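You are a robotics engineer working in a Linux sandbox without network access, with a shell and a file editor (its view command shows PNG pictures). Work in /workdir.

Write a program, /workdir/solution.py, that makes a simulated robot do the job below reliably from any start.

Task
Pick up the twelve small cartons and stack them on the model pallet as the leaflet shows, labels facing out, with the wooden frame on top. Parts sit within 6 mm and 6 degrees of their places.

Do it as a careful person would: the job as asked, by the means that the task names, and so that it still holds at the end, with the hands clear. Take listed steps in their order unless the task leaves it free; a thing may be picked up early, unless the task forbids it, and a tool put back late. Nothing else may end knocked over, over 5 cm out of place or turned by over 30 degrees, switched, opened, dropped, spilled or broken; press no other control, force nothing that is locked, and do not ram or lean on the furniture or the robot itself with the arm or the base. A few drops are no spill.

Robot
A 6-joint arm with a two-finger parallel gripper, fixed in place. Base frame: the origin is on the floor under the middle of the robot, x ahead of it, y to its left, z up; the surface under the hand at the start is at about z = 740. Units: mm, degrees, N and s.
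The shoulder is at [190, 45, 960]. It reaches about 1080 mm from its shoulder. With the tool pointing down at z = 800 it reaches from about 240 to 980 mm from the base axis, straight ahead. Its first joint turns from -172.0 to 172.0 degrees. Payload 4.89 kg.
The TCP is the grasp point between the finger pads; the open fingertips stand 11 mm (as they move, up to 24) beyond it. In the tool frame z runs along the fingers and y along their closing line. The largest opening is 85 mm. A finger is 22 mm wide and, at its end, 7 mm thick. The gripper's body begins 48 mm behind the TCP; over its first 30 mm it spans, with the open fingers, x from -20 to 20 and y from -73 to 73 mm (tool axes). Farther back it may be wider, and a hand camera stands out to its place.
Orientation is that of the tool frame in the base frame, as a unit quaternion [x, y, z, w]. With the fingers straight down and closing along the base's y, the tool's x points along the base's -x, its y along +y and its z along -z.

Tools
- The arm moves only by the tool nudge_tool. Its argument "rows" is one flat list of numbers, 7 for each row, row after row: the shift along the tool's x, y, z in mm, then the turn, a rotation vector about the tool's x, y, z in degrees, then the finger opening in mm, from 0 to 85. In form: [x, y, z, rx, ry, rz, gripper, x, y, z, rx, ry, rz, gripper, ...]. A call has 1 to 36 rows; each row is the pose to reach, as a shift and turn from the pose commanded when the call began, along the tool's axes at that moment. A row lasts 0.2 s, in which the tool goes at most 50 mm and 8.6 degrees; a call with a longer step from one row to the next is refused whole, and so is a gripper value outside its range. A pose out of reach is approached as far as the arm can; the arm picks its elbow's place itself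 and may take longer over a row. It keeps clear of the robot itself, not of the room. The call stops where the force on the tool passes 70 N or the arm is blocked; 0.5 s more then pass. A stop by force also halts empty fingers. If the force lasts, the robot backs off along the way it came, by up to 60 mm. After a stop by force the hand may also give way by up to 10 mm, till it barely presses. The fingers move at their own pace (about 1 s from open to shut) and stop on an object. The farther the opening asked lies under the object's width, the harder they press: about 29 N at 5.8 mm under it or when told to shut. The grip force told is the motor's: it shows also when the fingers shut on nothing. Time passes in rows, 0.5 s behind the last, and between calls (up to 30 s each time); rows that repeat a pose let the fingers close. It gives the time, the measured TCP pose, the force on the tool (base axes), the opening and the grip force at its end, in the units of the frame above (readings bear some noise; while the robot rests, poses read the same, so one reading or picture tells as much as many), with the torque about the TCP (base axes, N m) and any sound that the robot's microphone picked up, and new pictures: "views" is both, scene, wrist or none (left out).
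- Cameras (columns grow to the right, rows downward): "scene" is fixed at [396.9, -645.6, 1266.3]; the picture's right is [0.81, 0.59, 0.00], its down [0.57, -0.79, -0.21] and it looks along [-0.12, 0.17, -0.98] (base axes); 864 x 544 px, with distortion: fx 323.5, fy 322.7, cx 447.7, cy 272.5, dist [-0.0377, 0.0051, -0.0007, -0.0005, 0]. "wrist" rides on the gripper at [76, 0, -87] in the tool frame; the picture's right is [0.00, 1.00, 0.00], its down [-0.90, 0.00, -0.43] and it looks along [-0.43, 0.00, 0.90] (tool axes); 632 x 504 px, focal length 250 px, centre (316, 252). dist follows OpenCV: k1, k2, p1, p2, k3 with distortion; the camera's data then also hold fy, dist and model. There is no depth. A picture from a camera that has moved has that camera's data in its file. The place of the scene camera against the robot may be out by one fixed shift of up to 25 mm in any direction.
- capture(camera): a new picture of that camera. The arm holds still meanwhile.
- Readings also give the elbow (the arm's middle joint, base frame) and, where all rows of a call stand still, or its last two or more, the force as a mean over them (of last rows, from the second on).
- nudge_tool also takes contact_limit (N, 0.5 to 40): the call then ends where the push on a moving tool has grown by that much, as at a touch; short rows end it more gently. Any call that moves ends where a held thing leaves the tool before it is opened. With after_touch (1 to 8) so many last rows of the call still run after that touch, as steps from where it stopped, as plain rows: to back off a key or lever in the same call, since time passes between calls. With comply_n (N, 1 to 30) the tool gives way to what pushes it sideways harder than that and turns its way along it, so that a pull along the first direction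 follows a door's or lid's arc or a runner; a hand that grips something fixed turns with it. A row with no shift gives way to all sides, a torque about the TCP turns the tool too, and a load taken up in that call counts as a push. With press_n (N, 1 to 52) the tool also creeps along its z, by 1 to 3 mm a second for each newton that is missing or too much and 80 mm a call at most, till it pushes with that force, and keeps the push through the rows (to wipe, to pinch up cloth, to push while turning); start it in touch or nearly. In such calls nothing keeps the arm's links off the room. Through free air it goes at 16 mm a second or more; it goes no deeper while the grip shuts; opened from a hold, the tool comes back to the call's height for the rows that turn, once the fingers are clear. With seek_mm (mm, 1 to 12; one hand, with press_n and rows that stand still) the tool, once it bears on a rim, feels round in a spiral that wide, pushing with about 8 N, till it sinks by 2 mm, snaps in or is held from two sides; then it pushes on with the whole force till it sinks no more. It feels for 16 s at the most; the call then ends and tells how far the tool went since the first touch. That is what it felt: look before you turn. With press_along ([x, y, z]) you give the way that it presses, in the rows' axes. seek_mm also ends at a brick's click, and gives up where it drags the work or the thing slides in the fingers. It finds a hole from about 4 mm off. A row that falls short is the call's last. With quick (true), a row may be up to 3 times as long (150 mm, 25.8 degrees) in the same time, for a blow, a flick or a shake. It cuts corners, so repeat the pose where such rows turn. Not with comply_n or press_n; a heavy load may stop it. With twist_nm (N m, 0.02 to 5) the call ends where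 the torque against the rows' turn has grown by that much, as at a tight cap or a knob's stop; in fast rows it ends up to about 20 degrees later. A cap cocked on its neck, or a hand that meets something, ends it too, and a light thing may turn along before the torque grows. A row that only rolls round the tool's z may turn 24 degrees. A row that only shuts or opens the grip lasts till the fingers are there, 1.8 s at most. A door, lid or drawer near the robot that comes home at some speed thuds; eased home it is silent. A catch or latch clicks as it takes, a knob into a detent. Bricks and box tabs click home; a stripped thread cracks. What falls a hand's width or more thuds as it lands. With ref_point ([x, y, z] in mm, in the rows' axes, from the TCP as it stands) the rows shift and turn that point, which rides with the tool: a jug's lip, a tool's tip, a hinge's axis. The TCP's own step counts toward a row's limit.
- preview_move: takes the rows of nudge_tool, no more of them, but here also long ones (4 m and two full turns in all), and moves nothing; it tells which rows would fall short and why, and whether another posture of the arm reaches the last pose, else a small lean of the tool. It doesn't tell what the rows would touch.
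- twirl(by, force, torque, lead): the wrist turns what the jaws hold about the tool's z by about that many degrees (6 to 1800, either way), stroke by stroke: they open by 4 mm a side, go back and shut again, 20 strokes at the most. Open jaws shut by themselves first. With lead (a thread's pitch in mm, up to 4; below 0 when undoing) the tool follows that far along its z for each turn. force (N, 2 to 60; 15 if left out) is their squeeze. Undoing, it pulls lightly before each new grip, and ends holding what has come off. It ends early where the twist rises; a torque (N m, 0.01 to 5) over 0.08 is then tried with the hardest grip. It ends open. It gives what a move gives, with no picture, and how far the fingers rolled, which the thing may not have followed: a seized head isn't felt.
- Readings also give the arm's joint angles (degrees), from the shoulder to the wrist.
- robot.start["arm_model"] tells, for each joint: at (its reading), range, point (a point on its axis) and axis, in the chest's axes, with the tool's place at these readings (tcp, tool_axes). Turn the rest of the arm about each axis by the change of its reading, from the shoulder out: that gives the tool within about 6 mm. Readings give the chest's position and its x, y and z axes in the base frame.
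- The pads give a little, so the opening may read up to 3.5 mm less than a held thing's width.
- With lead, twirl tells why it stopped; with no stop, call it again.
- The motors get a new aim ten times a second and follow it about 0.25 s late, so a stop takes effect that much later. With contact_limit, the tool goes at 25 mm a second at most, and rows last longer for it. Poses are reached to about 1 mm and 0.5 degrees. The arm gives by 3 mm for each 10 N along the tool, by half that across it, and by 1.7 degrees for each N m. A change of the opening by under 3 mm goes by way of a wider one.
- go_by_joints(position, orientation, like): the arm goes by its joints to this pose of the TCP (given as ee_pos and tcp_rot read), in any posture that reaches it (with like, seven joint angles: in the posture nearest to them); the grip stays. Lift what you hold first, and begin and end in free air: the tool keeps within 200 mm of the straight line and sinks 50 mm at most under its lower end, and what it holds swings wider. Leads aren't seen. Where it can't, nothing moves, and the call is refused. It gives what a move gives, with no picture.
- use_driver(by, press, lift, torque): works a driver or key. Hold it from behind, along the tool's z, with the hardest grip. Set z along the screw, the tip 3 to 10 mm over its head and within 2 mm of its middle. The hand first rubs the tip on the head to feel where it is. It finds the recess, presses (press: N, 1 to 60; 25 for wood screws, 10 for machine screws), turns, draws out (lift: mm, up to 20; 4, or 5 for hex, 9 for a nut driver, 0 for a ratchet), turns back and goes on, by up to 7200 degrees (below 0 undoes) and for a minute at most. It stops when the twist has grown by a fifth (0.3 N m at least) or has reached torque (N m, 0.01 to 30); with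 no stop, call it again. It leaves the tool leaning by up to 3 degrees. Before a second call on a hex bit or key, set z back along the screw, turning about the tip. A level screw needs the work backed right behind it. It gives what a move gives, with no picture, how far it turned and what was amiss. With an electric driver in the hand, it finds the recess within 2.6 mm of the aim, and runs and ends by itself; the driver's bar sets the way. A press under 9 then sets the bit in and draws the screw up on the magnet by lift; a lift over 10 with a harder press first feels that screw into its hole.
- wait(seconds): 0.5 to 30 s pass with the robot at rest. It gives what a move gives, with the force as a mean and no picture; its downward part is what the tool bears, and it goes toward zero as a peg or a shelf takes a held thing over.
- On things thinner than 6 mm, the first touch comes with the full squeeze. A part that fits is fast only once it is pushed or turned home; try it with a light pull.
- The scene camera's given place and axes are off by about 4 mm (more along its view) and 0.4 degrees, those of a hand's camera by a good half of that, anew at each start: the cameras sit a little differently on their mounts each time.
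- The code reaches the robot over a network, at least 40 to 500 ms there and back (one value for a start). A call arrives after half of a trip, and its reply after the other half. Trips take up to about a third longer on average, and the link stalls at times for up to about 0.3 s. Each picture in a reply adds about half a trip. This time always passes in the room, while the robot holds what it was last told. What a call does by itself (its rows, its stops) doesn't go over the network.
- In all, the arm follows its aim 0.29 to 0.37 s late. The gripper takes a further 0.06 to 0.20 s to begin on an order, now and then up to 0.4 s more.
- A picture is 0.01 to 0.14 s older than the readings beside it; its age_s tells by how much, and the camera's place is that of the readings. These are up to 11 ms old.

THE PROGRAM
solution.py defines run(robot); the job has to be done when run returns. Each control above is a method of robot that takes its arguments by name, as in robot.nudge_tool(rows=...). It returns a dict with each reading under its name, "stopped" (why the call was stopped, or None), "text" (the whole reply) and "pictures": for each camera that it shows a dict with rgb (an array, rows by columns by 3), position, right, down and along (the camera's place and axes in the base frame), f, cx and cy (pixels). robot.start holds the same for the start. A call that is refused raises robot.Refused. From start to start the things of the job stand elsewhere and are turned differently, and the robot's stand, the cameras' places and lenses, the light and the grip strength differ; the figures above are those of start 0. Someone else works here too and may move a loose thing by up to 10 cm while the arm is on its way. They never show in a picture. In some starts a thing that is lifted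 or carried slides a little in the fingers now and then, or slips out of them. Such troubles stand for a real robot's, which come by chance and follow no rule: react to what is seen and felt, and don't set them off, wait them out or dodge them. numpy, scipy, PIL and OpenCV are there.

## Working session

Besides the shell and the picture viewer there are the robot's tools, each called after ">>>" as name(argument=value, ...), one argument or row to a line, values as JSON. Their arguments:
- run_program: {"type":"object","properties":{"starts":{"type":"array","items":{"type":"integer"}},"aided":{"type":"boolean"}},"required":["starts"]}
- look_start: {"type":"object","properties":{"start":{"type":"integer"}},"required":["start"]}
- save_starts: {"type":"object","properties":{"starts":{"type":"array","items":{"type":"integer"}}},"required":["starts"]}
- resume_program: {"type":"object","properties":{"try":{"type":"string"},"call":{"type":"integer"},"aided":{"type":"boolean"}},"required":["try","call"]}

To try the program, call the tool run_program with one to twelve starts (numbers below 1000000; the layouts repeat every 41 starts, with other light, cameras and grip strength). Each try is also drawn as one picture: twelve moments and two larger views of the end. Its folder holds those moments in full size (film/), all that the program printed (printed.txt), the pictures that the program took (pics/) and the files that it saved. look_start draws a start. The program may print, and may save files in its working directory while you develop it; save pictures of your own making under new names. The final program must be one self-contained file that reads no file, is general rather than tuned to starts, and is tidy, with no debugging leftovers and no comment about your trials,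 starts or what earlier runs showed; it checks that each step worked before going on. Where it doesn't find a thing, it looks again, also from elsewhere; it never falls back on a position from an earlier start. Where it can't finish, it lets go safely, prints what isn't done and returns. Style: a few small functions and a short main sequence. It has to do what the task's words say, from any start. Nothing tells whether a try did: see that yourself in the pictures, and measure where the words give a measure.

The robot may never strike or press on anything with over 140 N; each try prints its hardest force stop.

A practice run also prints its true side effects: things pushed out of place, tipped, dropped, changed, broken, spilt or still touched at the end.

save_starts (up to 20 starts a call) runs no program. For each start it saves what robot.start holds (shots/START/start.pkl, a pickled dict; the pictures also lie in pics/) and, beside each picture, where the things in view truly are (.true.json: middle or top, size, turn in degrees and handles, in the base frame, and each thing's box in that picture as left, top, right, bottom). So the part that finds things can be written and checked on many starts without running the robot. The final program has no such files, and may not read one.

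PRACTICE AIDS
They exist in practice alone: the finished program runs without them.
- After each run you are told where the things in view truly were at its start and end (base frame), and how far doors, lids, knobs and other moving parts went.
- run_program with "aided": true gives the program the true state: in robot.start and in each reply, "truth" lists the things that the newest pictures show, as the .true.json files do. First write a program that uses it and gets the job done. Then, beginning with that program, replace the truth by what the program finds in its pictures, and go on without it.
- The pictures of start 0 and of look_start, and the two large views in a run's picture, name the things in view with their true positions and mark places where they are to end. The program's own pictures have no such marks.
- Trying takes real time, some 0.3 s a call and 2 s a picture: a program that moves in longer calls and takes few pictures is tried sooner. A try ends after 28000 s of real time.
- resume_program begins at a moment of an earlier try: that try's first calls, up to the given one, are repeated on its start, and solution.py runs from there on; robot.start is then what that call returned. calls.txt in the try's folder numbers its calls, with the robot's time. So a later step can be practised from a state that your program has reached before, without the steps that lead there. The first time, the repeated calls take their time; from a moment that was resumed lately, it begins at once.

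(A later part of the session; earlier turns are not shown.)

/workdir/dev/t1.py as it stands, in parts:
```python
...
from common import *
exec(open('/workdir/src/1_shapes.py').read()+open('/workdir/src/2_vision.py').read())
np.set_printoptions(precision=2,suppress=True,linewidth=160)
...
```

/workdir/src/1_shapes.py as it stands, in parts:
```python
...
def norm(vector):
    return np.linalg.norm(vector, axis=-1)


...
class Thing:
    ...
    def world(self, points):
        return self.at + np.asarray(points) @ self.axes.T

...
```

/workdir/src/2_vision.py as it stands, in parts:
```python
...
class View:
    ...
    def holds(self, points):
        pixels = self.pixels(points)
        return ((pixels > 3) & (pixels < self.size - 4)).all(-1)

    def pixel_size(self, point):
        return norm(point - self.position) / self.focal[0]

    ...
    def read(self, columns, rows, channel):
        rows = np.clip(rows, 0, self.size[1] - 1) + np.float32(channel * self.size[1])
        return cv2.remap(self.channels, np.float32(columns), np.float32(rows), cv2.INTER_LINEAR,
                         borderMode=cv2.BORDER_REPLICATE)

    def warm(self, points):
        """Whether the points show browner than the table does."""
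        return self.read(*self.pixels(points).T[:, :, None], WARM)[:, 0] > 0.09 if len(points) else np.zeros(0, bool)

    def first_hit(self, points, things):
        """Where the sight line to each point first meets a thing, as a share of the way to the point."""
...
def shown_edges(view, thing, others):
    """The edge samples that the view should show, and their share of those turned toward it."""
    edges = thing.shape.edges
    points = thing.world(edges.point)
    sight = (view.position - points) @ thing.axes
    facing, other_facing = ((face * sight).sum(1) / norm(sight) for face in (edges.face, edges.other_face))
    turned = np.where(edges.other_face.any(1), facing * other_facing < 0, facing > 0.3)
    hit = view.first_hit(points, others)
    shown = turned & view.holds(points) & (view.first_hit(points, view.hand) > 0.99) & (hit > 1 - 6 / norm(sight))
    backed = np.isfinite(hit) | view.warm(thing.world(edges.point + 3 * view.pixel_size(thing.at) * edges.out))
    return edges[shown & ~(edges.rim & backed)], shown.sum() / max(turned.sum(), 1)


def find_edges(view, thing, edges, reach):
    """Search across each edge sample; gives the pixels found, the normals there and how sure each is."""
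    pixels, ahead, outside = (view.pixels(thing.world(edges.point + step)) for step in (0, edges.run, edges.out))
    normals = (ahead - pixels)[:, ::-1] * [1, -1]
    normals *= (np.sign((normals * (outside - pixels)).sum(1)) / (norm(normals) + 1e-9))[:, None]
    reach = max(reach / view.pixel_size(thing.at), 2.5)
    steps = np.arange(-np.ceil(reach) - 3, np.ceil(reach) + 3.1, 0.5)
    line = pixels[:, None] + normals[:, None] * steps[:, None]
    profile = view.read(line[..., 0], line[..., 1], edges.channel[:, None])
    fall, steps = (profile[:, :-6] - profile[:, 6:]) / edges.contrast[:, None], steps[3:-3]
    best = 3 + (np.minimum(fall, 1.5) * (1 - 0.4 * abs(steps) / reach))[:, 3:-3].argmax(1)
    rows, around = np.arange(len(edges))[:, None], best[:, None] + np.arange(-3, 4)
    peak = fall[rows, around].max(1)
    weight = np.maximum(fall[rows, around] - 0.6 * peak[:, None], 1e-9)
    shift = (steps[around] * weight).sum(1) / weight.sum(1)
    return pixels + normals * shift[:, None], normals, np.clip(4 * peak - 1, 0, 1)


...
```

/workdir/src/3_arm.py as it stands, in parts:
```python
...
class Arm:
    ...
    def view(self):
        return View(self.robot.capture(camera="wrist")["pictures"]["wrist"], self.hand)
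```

```bash
cd /workdir && cat dev/build.sh dev/tail.py dev/lib.py dev/t3.py dev/common.py
```

```text
#!/bin/bash
cd /workdir
for f in src/[1-6]_*.py; do cat $f; echo; done | cat -s | python -c "
import sys,re
s=sys.stdin.read().rstrip()+'\n'
s=re.sub(r'\n+(?=(def |class |@dataclass|@cache|# -----))',r'\n\n\n',s)
s=re.sub(r'(@dataclass\(eq=False\)|@cache)\n+',r'\1\n',s)
s=re.sub(r'(?<=\n)((?:def|class) .*\n(?:(?: .*)?\n)*? .*\n)\n(?=[A-Z])',r'\1\n\n',s)
sys.stdout.write(s)" > solution.py
if [ "$1" != final ]; then cat dev/tail.py >> solution.py; echo "_ONLY_SURVEY = $([ "$1" = survey ] && echo True || echo False)" >> solution.py; fi
python -c "import ast;ast.parse(open('solution.py').read())"; wc -l solution.py


# ================= development wrapper
import pickle, time, traceback
np.set_printoptions(precision=1, suppress=True, linewidth=200)
_LOG = []
import builtins
_F = open('debug.txt', 'w')
_SUM = []
def print(*a):
    builtins.print(*a, file=_F, flush=True)
    if str(a[0]).startswith(('Trying', 'Not', 'The tw', 'END', 'CAL', 'PUSH', 'RUM', 'FAULT', 'FINAL')): builtins.print(' '.join(map(str, a))[:170])
class _Proxy:
    def __init__(s, r):
        s.r, s.start, s.Refused, s.last = r, r.start, r.Refused, r.start
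    def __getattr__(s, name):
        def call(**k):
            r = s.last = getattr(s.r, name)(**k)
            d = {a: b for a, b in {**_C[0].arm.reading, **r}.items() if a != 'pictures'}
            d['tag'] = '/'.join(f.name for f in traceback.extract_stack()[:-1] if f.name in _NAMES)
            d['args'] = k
            d['cams'] = {c: {a: b for a, b in p.items() if a != 'rgb'} for c, p in (r.get('pictures') or {}).items()}
            c = _C[0]
            d['state'] = dict(things=[(t.shape.name, t.at, t.axes, t.grain) for t in c.things], mount=c.mount, table=c.table, held=c.held and (c.held.shape.name, c.held.at.copy(), c.held.axes), homes=c.homes)
            _LOG.append(d)
            extra = [l[:140] for l in r['text'].split('\n') if any(w in l for w in ('reach', 'sound', 'thud', 'heard')) or 'stopped' in l and 'as was asked' not in l]
            if extra: print('  #', len(_LOG), r['time_s'], d['tag'], r['ee_pos'], r['opening'], r['force'], extra)
            return r
        return call
_NAMES = {'survey', 'measure_pallet', 'search', 'approach', 'pick', 'put', 'push', 'let_go', 'rise', 'grip', 'visit'}
_C = []
_init = Cell.__init__
def _i(s, r): _init(s, r); _C[:] = [s]
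Cell.__init__ = _i
def _truth(c, t):
    n = {'carton': 'small carton', 'frame': 'top frame', 'pallet': 'model pallet', 'leaflet': 'leaflet'}[t.shape.name]
    T = [x for x in c.arm.robot.last.get('truth', []) if x['name'] == n]
    if not T: return ''
    x = min(T, key=lambda x: norm(np.array(x['centre']) - t.at))
    m = 90 if t.shape is FRAME else 180 if t.shape is PALLET else 360
    return 'err %s %.1f tilt %s/%.0f' % (t.at - x['centre'] - 12 * Z * (t.shape is PALLET), (bearing(t.axes[:, 0]) - x['yaw'] + m / 2) % m - m / 2, x['tilt'], np.degrees(np.arccos(min(t.axes[2, 2], 1))))
_look = Cell.look
def _l(s, *a, **k):
    before = {t: t.at for t in s.things}; h = s.held
    try: return _look(s, *a, **k)
    finally:
        lost = ['%s%s' % (t.shape.name, t.at) for t in before if t not in s.things]
        new = ['%s%s %s' % (t.shape.name, t.at, _truth(s, t)) for t in s.things if t not in before]
        far = ['%s%s' % (t.at, t.at - before[t]) for t in s.things if t in before and norm(t.at - before[t]) > 10]
        if s.homes and (lost or new or far): print('  look', len(_LOG), 'LOST' * bool(lost), *lost, 'NEW' * bool(new), *new, 'MOVED' * bool(far), *far)
        elif not s.homes: print('  look', len(_LOG), s.arm.pose, 'lost', len(lost), 'new', len(new))
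        if h and s.held: print('  held', len(_LOG), s.held.at - h.at, '%.1f' % offset(h, s.held)[1], _truth(s, s.held.riding_on(s.arm.hand)))
Cell.look = _l
def _wrap(name):
    f = globals()[name]
    def g(cell, job, *a):
        print(name.upper(), len(_LOG), _LOG[-1]['time_s'], job.thing.shape.name, job.pose, job.opening, job.held.at if name == 'pick' else job.shift, _truth(cell, job.thing))
        return f(cell, job, *a)
    globals()[name] = g
_wrap('pick'); _wrap('push')
_put = put
def put(cell, place, *a):
    ok = _put(cell, place, *a)
    t = min(cell.things, key=lambda t: norm(t.at - place.at))
    print('  put', len(_LOG), ok, *(('seen off', t.at - place.at, '%.1f' % offset(t, place)[1], 'grain %.1f' % t.grain, 'place', _truth(cell, place)) if ok else ()))
    return ok
_rum = Cell.rummage
def _r(s, shape, views, middle):
    n = len(s.things); t0 = time.time(); _rum(s, shape, views, middle)
    print('RUMMAGE', len(_LOG), len(views), '%.0fs' % (time.time() - t0), *[(t.at, t.axes[2].round(2).tolist(), _truth(s, t)) for t in s.things[n:]])
Cell.rummage = _r
_mp = measure_pallet
def measure_pallet(cell):
    _mp(cell); p = cell.all(PALLET)[0]
    print('CAL', len(_LOG), p.at, np.round(bearing(p.axes[:, 0]), 2), 'mount', np.round(cell.mount, 2).tolist(), _truth(cell, p), [len(cell.all(s)) for s in (CARTON, FRAME, LEAFLET)])
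    if _ONLY_SURVEY: raise Setback('survey only')
_run = run
def run(robot):
    t0 = time.time()
    try: _run(_Proxy(robot))
    finally:
        print('END', len(_LOG), _LOG and _LOG[-1]['time_s'], 'real %.0f cpu %.0f' % (time.time() - t0, time.process_time()))
        pickle.dump(_LOG, open('log.pkl', 'wb'))
import sys,time,glob; sys.path.insert(0,'/workdir/dev')
from common import *
exec(''.join(open(f).read() for f in sorted(glob.glob('/workdir/src/[1-6]_*.py'))))
np.set_printoptions(precision=2,suppress=True,linewidth=160)
def mkview(d,cam='wrist'):
    h=Thing(hand_shape(round(d['opening'])),np.array(d['ee_pos']),Rotation.from_quat(d['tcp_rot']).as_matrix())
    return View(d['pictures'][cam],h)
def tr(t):
    c=np.array(t['centre'],float);R=turn(t['yaw'])
    if t['name']=='small carton': return Thing(CARTON,c,R)
    if t['name']=='top frame': return Thing(FRAME,c,R)
    if t['name']=='model pallet': return Thing(PALLET,c+[0,0,12],R)
    return Thing(LEAFLET,c+R@[0,-96.5,-133],R@spin(X*60))
def draw(img,view,things,others=(),k=2):
    im=cv2.resize(img[:,:,::-1],None,fx=k,fy=k,interpolation=cv2.INTER_CUBIC)
    for t in things:
        e,_=shown_edges(view,t,[o for o in list(things)+list(others) if o is not t])
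        for p,c in zip(view.pixels(t.world(e.point)),e.channel): cv2.circle(im,(int((p[0]+.5)*k),int((p[1]+.5)*k)),1 if k>1 else 0,[(0,255,0),(255,0,0),(0,0,255)][int(c)],-1)
    return im
SH={s.name:s for s in(CARTON,FRAME,PALLET,LEAFLET)}
def state(d): return [Thing(SH[n],a,R,g) for n,a,R,g in d['state']['things']]
def rawlog(run): return pickle.load(open(f'/workdir/runs/{run}/log.pkl','rb'))
def load(run):
    L=rawlog(run);F=sorted(glob.glob(f'/workdir/runs/{run}/pics/*_wrist.png'))[1:];out=[]
    for i,d in enumerate(L):
        d['n']=i+1
        if d.get('cams'):
            f=F.pop(0);d['pictures']={'wrist':dict(d['cams']['wrist'],rgb=cv2.imread(f)[:,:,::-1].copy(),file=f)};out.append(d)
    return out
def show(d,things=None,k=2,free=None):
    """fit the state's things (or the held one) in this view; draw met edges small, unmet ones big"""
    st=d['state'];v=mkview(d).adjust(st['mount']);h=v.hand[0];T=state(d)
    im=cv2.resize(d['pictures']['wrist']['rgb'][:,:,::-1],None,fx=k,fy=k,interpolation=cv2.INTER_CUBIC)
    if st['held']: 
        H=Thing(SH[st['held'][0]],*st['held'][1:]).riding_on(h);S=[(fit(H,[v],T,np.array([1,1,1,H.shape is FRAME,1,0]),h.axes),T)]
    else: S=[(fit(t,[v],[o for o in T if o is not t]),[o for o in T if o is not t]) for t in T if v.grain(t.at)<3 and t.shape is not PALLET]
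    for s,O in S:
        if s.shown<.5: continue
        e,_=shown_edges(v,s.thing,O);f=find_edges(v,s.thing,e,0);m=misfit(v,s.thing,e,f);met=f[2]*(abs(m)<1.1)
        print(d['n'],s.thing.shape.name,s.thing.at,'m%.2f s%.2f g%.1f'%(s.match,s.shown,s.thing.grain),['%d:%.2f'%((e.channel==c).sum(),met[e.channel==c].mean()) for c in range(3) if (e.channel==c).any()])
        for p,c,q in zip(v.pixels(s.thing.world(e.point)),e.channel,met): cv2.circle(im,(int((p[0]+.5)*k),int((p[1]+.5)*k)),1 if q>.5 else 3,[(0,255,0),(255,0,0),(0,0,255)][int(c)],-1 if q>.5 else 1)
    return im
def shows(run,ns,crop=np.s_[:800,200:1064],cols=3,k=2):
    L={d['n']:d for d in load(run)};sheet([show(L[n],k=k)[crop] for n in ns],min(cols,len(ns)))
# discovery on the saved start pictures
import sys,time,glob; sys.path.insert(0,'/workdir/dev')
from lib import *
class R: pass
tot=0
for s in range(int(sys.argv[1]),40,4):
    d=start(s);r=R();r.start=d;r.capture=lambda camera:d
    c=Cell(r);T=[tr(t) for t in things(s)];t0=time.time();v=c.look();out=[];used=[]
    for t in c.things:
        k=[x for x in T if x.shape is t.shape]
        b=min(k,key=lambda x:norm(x.at-t.at)) if k else None
        e=offset(b,t) if b else (-1,-1)
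        if t.shape is PALLET and e[1]>90: e=(e[0],180-e[1])
        used.append(b);m=fit(t,[v],c.others(t))
        out.append('%s%s%.0f/%.0f:%.2f'%('!!'*int(e[0]>9 or e[1]>6),t.shape.name[0],*e,m.match))
    for t in T:
        if t in used: continue
        m=fit(t,[v],[o for o in T if o is not t])
        if m.shown>.6: out.append('MISS %s g%.1f m%.2f s%.2f'%(t.shape.name[0],v.grain(t.at),m.match,m.shown))
    print(s,'%.1fs'%(time.time()-t0),' '.join(out))
import pickle,json,numpy as np,cv2
def things(s):
    T={}
    for c in ['scene','wrist']:
        for x in json.load(open(f'/workdir/shots/{s}/pics/000_{c}.true.json'))['things']: T[(x['name'],tuple(x['centre']))]=x
    return list(T.values())
def start(s): return pickle.load(open(f'/workdir/shots/{s}/start.pkl','rb'))
def turn(yaw):
    c,s=np.cos(np.radians(yaw)),np.sin(np.radians(yaw))
    return np.array([[c,-s,0],[s,c,0],[0,0,1.]])
def load(run):
    L=pickle.load(open(f'/workdir/runs/{run}/log.pkl','rb'));k=0;out=[]
    for d in L:
        if d.get('cams'):
            k+=1;d['pictures']={}
            for c,m in d['cams'].items():
                d['pictures'][c]=dict(m,rgb=cv2.imread(f'/workdir/runs/{run}/pics/{k:03d}_{c}.png')[:,:,::-1].copy())
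            d['k']=k;out.append(d)
    return out
def proj(c,P):
    Q=(P-c['position'])@np.array([c['right'],c['down'],c['along']]).T
    x,y=Q[...,0]/Q[...,2],Q[...,1]/Q[...,2];r2=x*x+y*y;d=c.get('dist',[0,0]);k=1+d[0]*r2+d[1]*r2*r2
    return (c['f']*x*k+c['cx']).astype('f4'),(c.get('fy',c['f'])*y*k+c['cy']).astype('f4')
def rect(c,o,ex,ey,w,h,s,lines=10):
    a,b=np.meshgrid(np.arange(-w,w,1/s),np.arange(h,-h,-1/s))
    im=cv2.remap(c['rgb'][:,:,::-1],*proj(c,o+a[...,None]*ex+b[...,None]*ey),cv2.INTER_CUBIC)
    if lines:
      for v in range(-(w//lines)*lines,w,lines):
        for u in range(-(h//lines)*lines,h,lines): cv2.circle(im,(int((v+w)*s),int((h-u)*s)),2 if u==0 or v==0 else 1,(255,0,0),-1)
    return im
def sheet(ims,n,name='/workdir/dev/a.png'):
    ims=list(ims)
    while len(ims)%n: ims.append(ims[0]*0)
    cv2.imwrite(name,np.vstack([np.hstack(ims[i:i+n]) for i in range(0,len(ims),n)]))
import glob
def load(run):
    L=pickle.load(open(f'/workdir/runs/{run}/log.pkl','rb'));k=0;out=[]
    files={c:[(f,json.load(open(f))) for f in sorted(glob.glob(f'/workdir/runs/{run}/pics/*_{c}.json'))[1:]] for c in('scene','wrist')}
    for d in L:
        if d.get('cams'):
            k+=1;d['pictures']={}
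            for c,m in d['cams'].items():
                while files[c]:
                    f,j=files[c].pop(0)
                    if np.allclose(j['position'],m['position'],atol=.06) and abs(j['age_s']-m['age_s'])<1e-4: break
                d['pictures'][c]=dict(m,rgb=cv2.imread(f[:-4]+'png')[:,:,::-1].copy(),file=f[:-4]+'png')
            d['k']=k;out.append(d)
    return out
```

```bash
cd /workdir && python - <<'E'
import re
p='src/2_vision.py';s=open(p).read()
old=s[s.index("    hit = view.first_hit(points, others)"):s.index("def find_edges")]
new='''    hit = view.first_hit(points, others)
    backed = edges.rim & np.isfinite(hit)
    blended = edges.rim & ~backed & view.warm(thing.world(edges.point + 3 * view.pixel_size(thing.at) * edges.out))
    shown = turned & ~blended & view.holds(points) & (view.first_hit(points, view.hand) > 0.99) & (hit > 1 - 6 / norm(sight))
    return edges[shown & ~backed], shown.sum() / max(turned.sum(), 1)


'''
s=s.replace(old,new);open(p,'w').write(s)
E
(python dev/t3.py 1 > dev/o1.txt &  python dev/t3.py 2 > dev/o2.txt; wait); cat dev/o1.txt dev/o2.txt; dev/build.sh
```

```text
1 1.9s p4/0:0.92 c2/0:0.99 c3/1:0.91 c3/1:0.95 c3/1:0.97 c3/0:0.96 c3/0:0.88 c4/1:0.85 c3/1:0.84
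5 1.9s p3/0:0.99 c3/0:0.98 c3/0:0.89 c4/0:0.88 f4/0:1.00
9 2.6s c2/1:0.93 c2/0:0.97 c2/1:1.00 c2/0:1.00 c4/1:0.96 c4/0:0.99 c3/0:1.00 c4/1:1.00 MISS c g2.5 m0.76 s1.00 MISS p g2.9 m0.92 s0.63
13 3.8s p4/0:0.86 c3/1:0.95 c2/0:0.90 c2/0:0.95 c3/0:0.91 c6/0:0.95 c3/1:0.91 f1/1:1.00
17 1.8s p3/0:0.94 c2/0:0.91 c1/1:0.95 c2/0:0.97 c2/0:0.95 c3/0:0.94
21 2.8s p1/0:0.97 c1/1:0.99 c1/0:0.92 c2/0:0.88 c1/0:0.91 c2/1:0.97 c2/0:0.95 c2/0:0.98 l-1/-1:0.98
25 2.2s p3/0:0.94 c4/0:0.97 c3/1:0.93 c4/1:0.97 c4/0:1.00 c3/0:0.98 c2/1:0.99 c3/0:0.80 c3/1:0.98 c4/0:0.90
29 2.4s c1/0:0.92 c1/0:0.96 c1/0:0.98 c1/0:0.99 c1/0:0.96 c1/0:0.99 c2/0:0.80
33 2.4s c3/0:0.98 c1/0:0.99 c2/0:0.99 c1/0:0.97 c1/1:0.91 c1/0:0.94
37 2.4s p4/0:0.96 c4/0:1.00 c4/1:0.87 c4/0:0.99 c4/0:0.99 c2/1:0.98 MISS c g1.5 m0.77 s0.77 MISS l g2.9 m0.99 s0.74
2 3.4s p-1/-1:0.94 c5/0:0.99 c4/1:0.98 c4/0:0.99 f6/0:1.00
6 2.0s p7/0:0.94 c4/1:1.00 c2/0:0.98 c6/0:0.93 c3/1:0.99 c5/1:0.92 MISS c g2.4 m0.76 s0.66
10 2.0s p3/0:0.86 c4/0:0.98 c2/0:0.99 c5/1:0.98 c4/0:0.90 c1/0:0.98 c5/0:0.99 c5/1:0.95
14 4.0s p3/0:0.92 c2/0:0.99 c1/0:0.98 c5/0:0.97 c2/0:0.97 c1/0:1.00 c0/0:0.99 c2/0:0.83 c1/0:0.94 c3/1:0.92 c1/0:0.99
18 2.5s p-1/-1:0.93 c2/0:0.86 c5/0:0.98 c3/0:0.91 c4/0:0.96 c4/0:0.85 c3/0:0.97 c3/0:0.89
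22 3.2s c5/1:0.99 c4/1:0.97 c4/0:0.97
26 1.9s p2/0:0.96 c3/0:0.98 c2/0:0.98 c3/1:0.96 c2/0:0.99 c4/0:0.91 c3/1:0.89 c2/1:0.96 c2/0:0.92 c3/0:0.95
30 2.4s p-1/-1:0.91 c3/0:0.96 c2/0:0.96 c6/1:0.93 c4/0:0.95 c4/1:0.88 c1/0:0.89 c3/0:0.89 c2/0:0.85
34 2.7s c4/0:0.99 c3/0:0.91 c4/0:0.94 c5/0:0.97 c5/0:0.94 c3/0:0.95 c1/1:0.99 MISS p g2.9 m0.93 s0.65
38 2.6s c4/0:0.91 c3/0:0.90 c3/0:0.91 c5/0:0.94
1073 solution.py
```

>>> run_program(
  starts=[0,4],
  aided=true,
)

```text
start 0: the program ran to its end; ended at 528 s after 275 calls; force stops 0; side effects: none; picture: runs/012_start0/film.png
truly, at the start (base frame, mm): small carton middle [199.0, -432.0, 761.0], turned -70.0 degrees; small carton middle [136.0, -556.0, 761.0], turned -112.0 degrees; small carton middle [234.0, -645.0, 761.0], turned 45.0 degrees; small carton middle [291.0, -785.0, 761.0], turned -11.0 degrees; small carton middle [-11.0, -613.0, 761.0], turned 33.0 degrees; small carton middle [41.0, -713.0, 761.0], turned -100.0 degrees; small carton middle [122.0, -815.0, 761.0], turned -125.0 degrees; small carton middle [224.0, -923.0, 761.0], turned -93.0 degrees; small carton middle [401.0, -164.0, 761.0], turned 38.0 degrees; small carton middle [404.0, -282.0, 761.0], turned 63.0 degrees; small carton middle [565.0, -448.0, 761.0], turned -30.0 degrees; small carton middle [702.0, -396.0, 761.0], turned 58.0 degrees; top frame middle [625.0, -108.0, 748.0], turned 54.0 degrees; model pallet middle [357.0, -499.0, 755.0], turned -135.0 degrees
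truly, at the end (base frame, mm): small carton middle [302.0, -516.0, 788.0], turned -45.0 degrees; small carton middle [412.0, -518.0, 830.0], turned 45.0 degrees; small carton middle [341.0, -443.0, 788.0], turned -134.0 degrees; small carton middle [375.0, -445.0, 830.0], turned 135.0 degrees; small carton middle [340.0, -442.0, 872.0], turned -135.0 degrees; small carton middle [303.0, -516.0, 872.0], turned -45.0 degrees; small carton middle [410.0, -481.0, 872.0], turned 135.0 degrees; small carton middle [376.0, -553.0, 872.0], turned 45.0 degrees; small carton middle [303.0, -479.0, 830.0], turned -135.0 degrees; small carton middle [376.0, -551.0, 788.0], turned 45.0 degrees; small carton middle [412.0, -480.0, 788.0], turned 135.0 degrees; small carton middle [341.0, -554.0, 830.0], turned -44.0 degrees; top frame middle [355.0, -498.0, 901.0], turned 45.0 degrees; model pallet middle [357.0, -499.0, 755.0], turned -135.0 degrees; leaflet middle [605.0, -733.0, 873.0], turned -133.0 degrees
CAL 23 [ 357.1 -499.7  764.8] 44.99 mount [1.36, 1.1, 0.68, -0.13, 0.3, -0.02] err [ 0.1 -0.7 -2.2] -0.0 tilt 0/0 [12, 1, 1]
Trying anew: stopped in row 1: the held thing left the tool; the commanded pose is now the measured one
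Trying anew: stopped in row 1: the held thing left the tool; the commanded pose is now the measured one
Trying anew: stopped in row 1: the held thing left the tool; the commanded pose is now the measured one
Trying anew: stopped in row 10: the held thing left the tool; the commanded pose is now the measured one
Trying anew: stopped in row 16: the held thing left the tool; the commanded pose is now the measured one
The twelve cartons and the frame are stacked.
END 275 528.2 real 610 cpu 43

start 4: the program ran to its end; ended at 468 s after 227 calls; force stops 0; side effects: none; picture: runs/012_start4/film.png
truly, at the start (base frame, mm): small carton middle [262.0, -569.0, 761.0], turned 27.0 degrees; small carton middle [372.0, -688.0, 761.0], turned -62.0 degrees; small carton middle [564.0, -720.0, 761.0], turned 47.0 degrees; small carton middle [303.0, -978.0, 761.0], turned -142.0 degrees; small carton middle [91.0, -819.0, 761.0], turned -78.0 degrees; small carton middle [170.0, -705.0, 761.0], turned 33.0 degrees; small carton middle [266.0, -756.0, 761.0], turned -122.0 degrees; small carton middle [401.0, -867.0, 761.0], turned -64.0 degrees; small carton middle [529.0, -383.0, 761.0], turned 129.0 degrees; small carton middle [400.0, -436.0, 761.0], turned 7.0 degrees; small carton middle [642.0, -465.0, 761.0], turned -131.0 degrees; small carton middle [764.0, -507.0, 761.0], turned 162.0 degrees; top frame middle [735.0, -263.0, 748.0], turned -131.0 degrees
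truly, at the end (base frame, mm): small carton middle [515.0, -514.0, 830.0], turned 135.0 degrees; small carton middle [516.0, -624.0, 788.0], turned 45.0 degrees; small carton middle [480.0, -514.0, 788.0], turned -135.0 degrees; small carton middle [516.0, -625.0, 872.0], turned 45.0 degrees; small carton middle [554.0, -552.0, 872.0], turned 135.0 degrees; small carton middle [480.0, -514.0, 872.0], turned -135.0 degrees; small carton middle [482.0, -625.0, 830.0], turned -45.0 degrees; small carton middle [442.0, -586.0, 872.0], turned -45.0 degrees; small carton middle [553.0, -587.0, 830.0], turned 45.0 degrees; small carton middle [553.0, -552.0, 788.0], turned 135.0 degrees; small carton middle [444.0, -587.0, 788.0], turned -46.0 degrees; small carton middle [443.0, -553.0, 830.0], turned -135.0 degrees; top frame middle [498.0, -570.0, 901.0], turned -135.0 degrees; model pallet middle [498.0, -569.0, 755.0], turned -135.0 degrees; leaflet middle [761.0, -795.0, 873.0], turned -133.0 degrees
CAL 21 [ 497.5 -568.8  764.8] 44.92 mount [-4.22, -1.22, 3.67, 0.3, -0.08, 0.22] err [-0.5  0.2 -2.2] -0.1 tilt 0/0 [12, 1, 1]
Trying anew: stopped in row 2: the held thing left the tool; the commanded pose is now the measured one
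PUSH 192 395.4 carton [ 302.4 -980.6  806.3  103.9  -30. ] 85 [-20.8 128.3   0. ] err [-1.   0.8 -2.2] -0.4 tilt 0/0
The twelve cartons and the frame are stacked.
END 227 467.7 real 572 cpu 43
```

View /workdir/runs/012_start0/film.png

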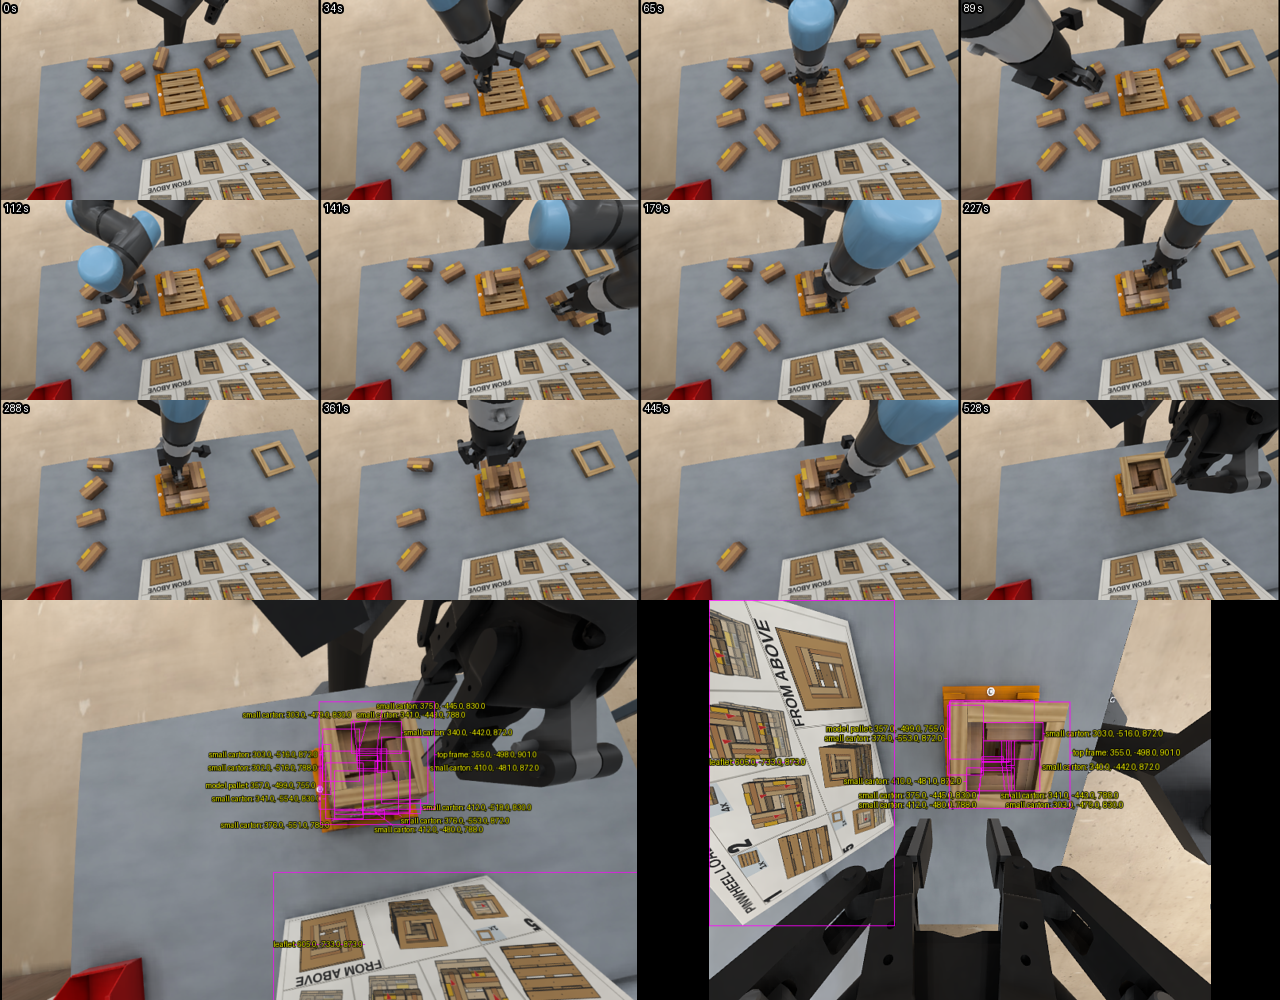

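```bash
cd /workdir && cut -c1-230 runs/012_start0/debug.txt
```

```text
  look 3 [ 311.4 -566.9 1089.1  114.     0. ] lost 0 new 11
  look 5 [  81.4 -618.4 1092.2   92.2   -0. ] lost 0 new 1
  look 7 [ 377.3 -725.  1085.9  113.9    0.1] lost 0 new 0
  look 9 [ 241.2 -401.7 1092.3  113.9    0.1] lost 0 new 2
  look 11 [ 509.8 -430.9 1085.7  135.8   -0. ] lost 0 new 1
  look 13 [ 429.1 -468.7  910.3  121.     0.1] lost 0 new 0
  look 15 [ 393.6 -484.6  883.2   20.5  -24.7] lost 0 new 0
  look 17 [ 313.4 -516.7  889.4   20.8   14.9] lost 0 new 0
  look 19 [ 295.3 -553.9  886.   120.9    0.3] lost 0 new 0
  look 21 [ 393.9 -467.7  889.   220.5   15. ] lost 0 new 0
  look 23 [ 330.7 -523.3  884.5  220.9  -25.2] lost 0 new 0
CAL 23 [ 357.1 -499.7  764.8] 44.99 mount [1.36, 1.1, 0.68, -0.13, 0.3, -0.02] err [ 0.1 -0.7 -2.2] -0.0 tilt 0/0 [12, 1, 1]
PICK 25 51.9 carton [ 199.6 -432.8  771.8  109.9    0. ] 68 [ 0.  0. 13.] err [ 0.6 -0.8 -2.2] -0.1 tilt 0/0
  held 31 [ 0.  -0.1  0.2] 0.2 err [ 0.3 -1.5 -2.3] -0.3 tilt 0/0
  put 36 True seen off [ 0.1 -0.2  0. ] 0.2 grain 0.8 place err [ 0.2 -1.4 -2.2] -0.0 tilt 0/0
PICK 38 75.1 carton [ 234.5 -646.8  771.8   45.5    0. ] 68 [ 0.  0. 13.] err [ 0.5 -1.8 -2.2] 0.5 tilt 0/0
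  # 43 83.4 put/put/visit [233.5, -647.0, 846.6] 40.7 [-0.1, 0.5, 0.3] ['stopped in row 1: the held thing left the tool; the commanded pose is now the measured one']
Trying anew: stopped in row 1: the held thing left the tool; the commanded pose is now the measured one
  look 47  NEW carton[ 233.7 -645.5  758.8] err [-0.3 -1.5 -2.2] 0.0 tilt 0/0 
PICK 54 105.8 carton [ 233.4 -645.2  771.8  229.8    0. ] 68 [ 0.  0. 13.] err [-0.6 -1.2 -2.2] -0.2 tilt 0/0
  held 61 [-1.6  0.9  0.5] 0.6 err [-0.  -0.9 -2.1] -0.4 tilt 0/1
  put 66 True seen off [1.  0.2 0. ] 0.6 grain 0.9 place err [-1.6 -1.8 -2.2] -1.0 tilt 0/0
PICK 68 133.1 carton [ 565.3 -449.2  771.8  -29.6    0. ] 68 [ 0.  0. 13.] err [ 0.3 -1.2 -2.2] 0.4 tilt 0/0
  held 75 [-2.1 -0.6  0.4] 0.2 err [ 0.5 -1.2 -2.1] -0.4 tilt 0/0
  put 80 True seen off [-0.4  0.2  0. ] 0.3 grain 0.8 place err [ 1.  -1.  -2.2] -0.0 tilt 0/0
PICK 82 160.0 carton [ 413.3 -265.   771.8   63.4    0. ] 68 [-20.   0.  13.] err [ 0.4 -0.9 -2.2] 0.4 tilt 0/0
  held 88 [-2.1  0.8  2.6] 2.7 err [-0.9 -2.4 -3. ] -0.0 tilt 3/2
  put 93 True seen off [0.9 2.1 0. ] 0.3 grain 0.9 place err [-1.2 -3.6 -2.2] -0.0 tilt 0/0
PICK 95 182.1 carton [ 136.2 -557.1  771.8   67.6    0. ] 68 [ 0.  0. 13.] err [ 0.2 -1.1 -2.2] -0.4 tilt 0/0
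  held 101 [ 1.9 -0.1  4.7] 0.2 err [ 0.3 -0.3 -2.9] 0.1 tilt 0/0
  put 106 True seen off [ 0.2 -1.4  0. ] 0.1 grain 0.9 place err [-0.   0.6 -2.2] -0.0 tilt 0/0
PICK 108 207.6 carton [ 291.3 -786.   771.8  168.9    0. ] 68 [ 0.  0. 13.] err [ 0.3 -1.  -2.2] -0.1 tilt 0/0
  held 115 [1.1 0.8 1.1] 0.2 err [ 0.  -0.5 -3.4] -0.7 tilt 0/1
  put 120 True seen off [ 0.4 -1.1  0. ] 0.2 grain 0.8 place err [-0.2  0.2 -2.2] -0.0 tilt 0/0
PICK 122 236.6 carton [ 400.8 -165.2  771.8   37.7    0. ] 68 [ 0.  0. 13.] err [-0.2 -1.2 -2.2] -0.3 tilt 0/0
  # 127 245.0 put/put/visit [398.8, -165.6, 843.2] 40.6 [-0.4, 0.2, 0.5] ['stopped in row 1: the held thing left the tool; the commanded pose is now the measured one']
Trying anew: stopped in row 1: the held thing left the tool; the commanded pose is now the measured one
  look 131  NEW carton[ 397.2 -166.8  758.8] err [ 0.2 -1.8 -2.2] 0.2 tilt 0/0 
PICK 138 267.6 carton [ 397.1 -166.1  771.8  215.2    0. ] 68 [ 0.  0. 13.] err [ 0.1 -1.1 -2.2] 0.2 tilt 0/0
  held 145 [-1.8  0.9  5.1] 1.0 err [-0.6 -1.5 -2.4] 0.1 tilt 1/1
  put 150 True seen off [0.7 1.9 0. ] 0.0 grain 0.9 place err [-0.8 -3.  -2.2] -0.0 tilt 0/0
PICK 152 294.1 carton [ 691.2 -413.6  771.8   57.6    0. ] 68 [20.  0. 13.] err [-0.1 -0.8 -2.2] -0.4 tilt 0/0
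  held 158 [0.9 0.6 0.9] 0.6 err [-1.1 -0.7 -3.4] -1.4 tilt 0/1
  put 163 True seen off [ 1.  -1.1  0. ] 1.1 grain 0.8 place err [-1.6 -0.6 -2.2] -1.0 tilt 0/0
PICK 165 319.5 carton [  41.2 -714.2  771.8   80.1    0. ] 68 [ 0.  0. 13.] err [ 0.2 -1.2 -2.2] 0.1 tilt 0/0
  # 170 327.5 put/put/visit [42.2, -716.8, 847.8] 39.7 [0.3, 0.1, 0.0] ['stopped in row 1: the held thing left the tool; the commanded pose is now the measured one']
Trying anew: stopped in row 1: the held thing left the tool; the commanded pose is now the measured one
  look 174  NEW carton[  46.  -717.9  758.8] err [ 0.  -1.9 -2.2] 0.3 tilt 0/0 
PICK 178 340.8 carton [  46.6 -717.4  771.8   80.5    0. ] 68 [ 0.  0. 13.] err [ 0.6 -1.4 -2.2] 0.5 tilt 0/0
  held 184 [ 0.  -0.3  0.4] 0.9 err [ 0.8 -1.  -2.2] 0.3 tilt 0/1
  put 189 True seen off [0.5 0.6 0. ] 0.5 grain 0.8 place err [-0.8 -1.4 -2.2] -0.0 tilt 0/0
PICK 191 364.8 carton [  -8.3 -612.3  771.4  212.8   15. ] 68 [-0.  0. 13.] err [-0.1 -1.1 -2.2] -0.2 tilt 0/0
  held 198 [-2.7  0.9  1.2] 0.9 err [-0.4 -1.5 -4.1] 0.4 tilt 0/1
  put 203 True seen off [0.8 1.6 0. ] 0.2 grain 0.8 place err [-0.6 -2.8 -2.2] -0.0 tilt 0/0
PICK 205 392.9 carton [ 121.7 -816.   771.8   55.6    0. ] 68 [ 0.  0. 13.] err [-0.3 -1.  -2.2] 0.6 tilt 0/0
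  # 210 403.1 put/put/visit [226.6, -696.9, 945.8] 40.6 [0.9, 0.3, 0.7] ['heard: thud', 'stopped in row 10: the held thing left the tool; the commanded pose is now the measured one']
Trying anew: stopped in row 10: the held thing left the tool; the commanded pose is now the measured one
  look 214  NEW carton[ 137.7 -795.7  758.8] err [-0.3 -0.7 -2.2] 0.4 tilt 0/0 
PICK 221 425.4 carton [ 137.5 -795.4  771.8  228.3    0. ] 68 [ 0.  0. 13.] err [-0.5 -0.4 -2.2] 0.3 tilt 0/0
  held 227 [-2.2 -0.3  0.7] 0.6 err [ 1.3 -1.5 -2.9] -0.3 tilt 0/1
  put 232 True seen off [-1.8  0.4  0. ] 0.2 grain 0.8 place err [ 2.  -1.  -2.2] -0.0 tilt 0/0
PICK 234 450.5 carton [ 223.2 -940.8  771.4   87.4  -15. ] 68 [19.3 -0.   7.8] err [-0.  -1.2 -2.2] 0.4 tilt 0/0
  # 239 461.2 put/put/visit [340.7, -671.7, 911.7] 40.4 [-0.1, 0.5, 0.2] ['heard: thud', 'stopped in row 16: the held thing left the tool; the commanded pose is now the measured one']
Trying anew: stopped in row 16: the held thing left the tool; the commanded pose is now the measured one
  look 243  NEW carton[ 287.3 -752.2  758.8] err [ 0.3 -1.2 -2.2] -0.3 tilt 0/0 
PICK 250 482.9 carton [ 305.1 -761.6  771.8  151.7    0. ] 68 [20.  0. 13.] err [ 0.5 -1.2 -2.2] -0.3 tilt 0/0
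  held 256 [ 1.5 -0.3  0.2] 0.6 err [ 0.3 -0.5 -2.5] -0.1 tilt 0/0
  put 261 True seen off [1.8 0.4 0. ] 0.1 grain 0.8 place err [-1.2 -1.6 -2.2] -0.0 tilt 0/0
PICK 263 506.7 frame [ 677.3 -146.8  765.8  234.4    0. ] 42 [ 0. 64. 20.] err [ 0.2 -1.6 -2.2] 0.4 tilt 0/0
  held 269 [-0.5 -0.2 -0.7] 1.0 err [ 0.2 -0.6 -1.4] -0.0 tilt 0/1
  put 274 True seen off [-1.3  0.3  0. ] 0.1 grain 1.0 place err [ 2.1 -1.7 -2.2] -0.0 tilt 0/0
The twelve cartons and the frame are stacked.
END 275 528.2 real 610 cpu 43
```

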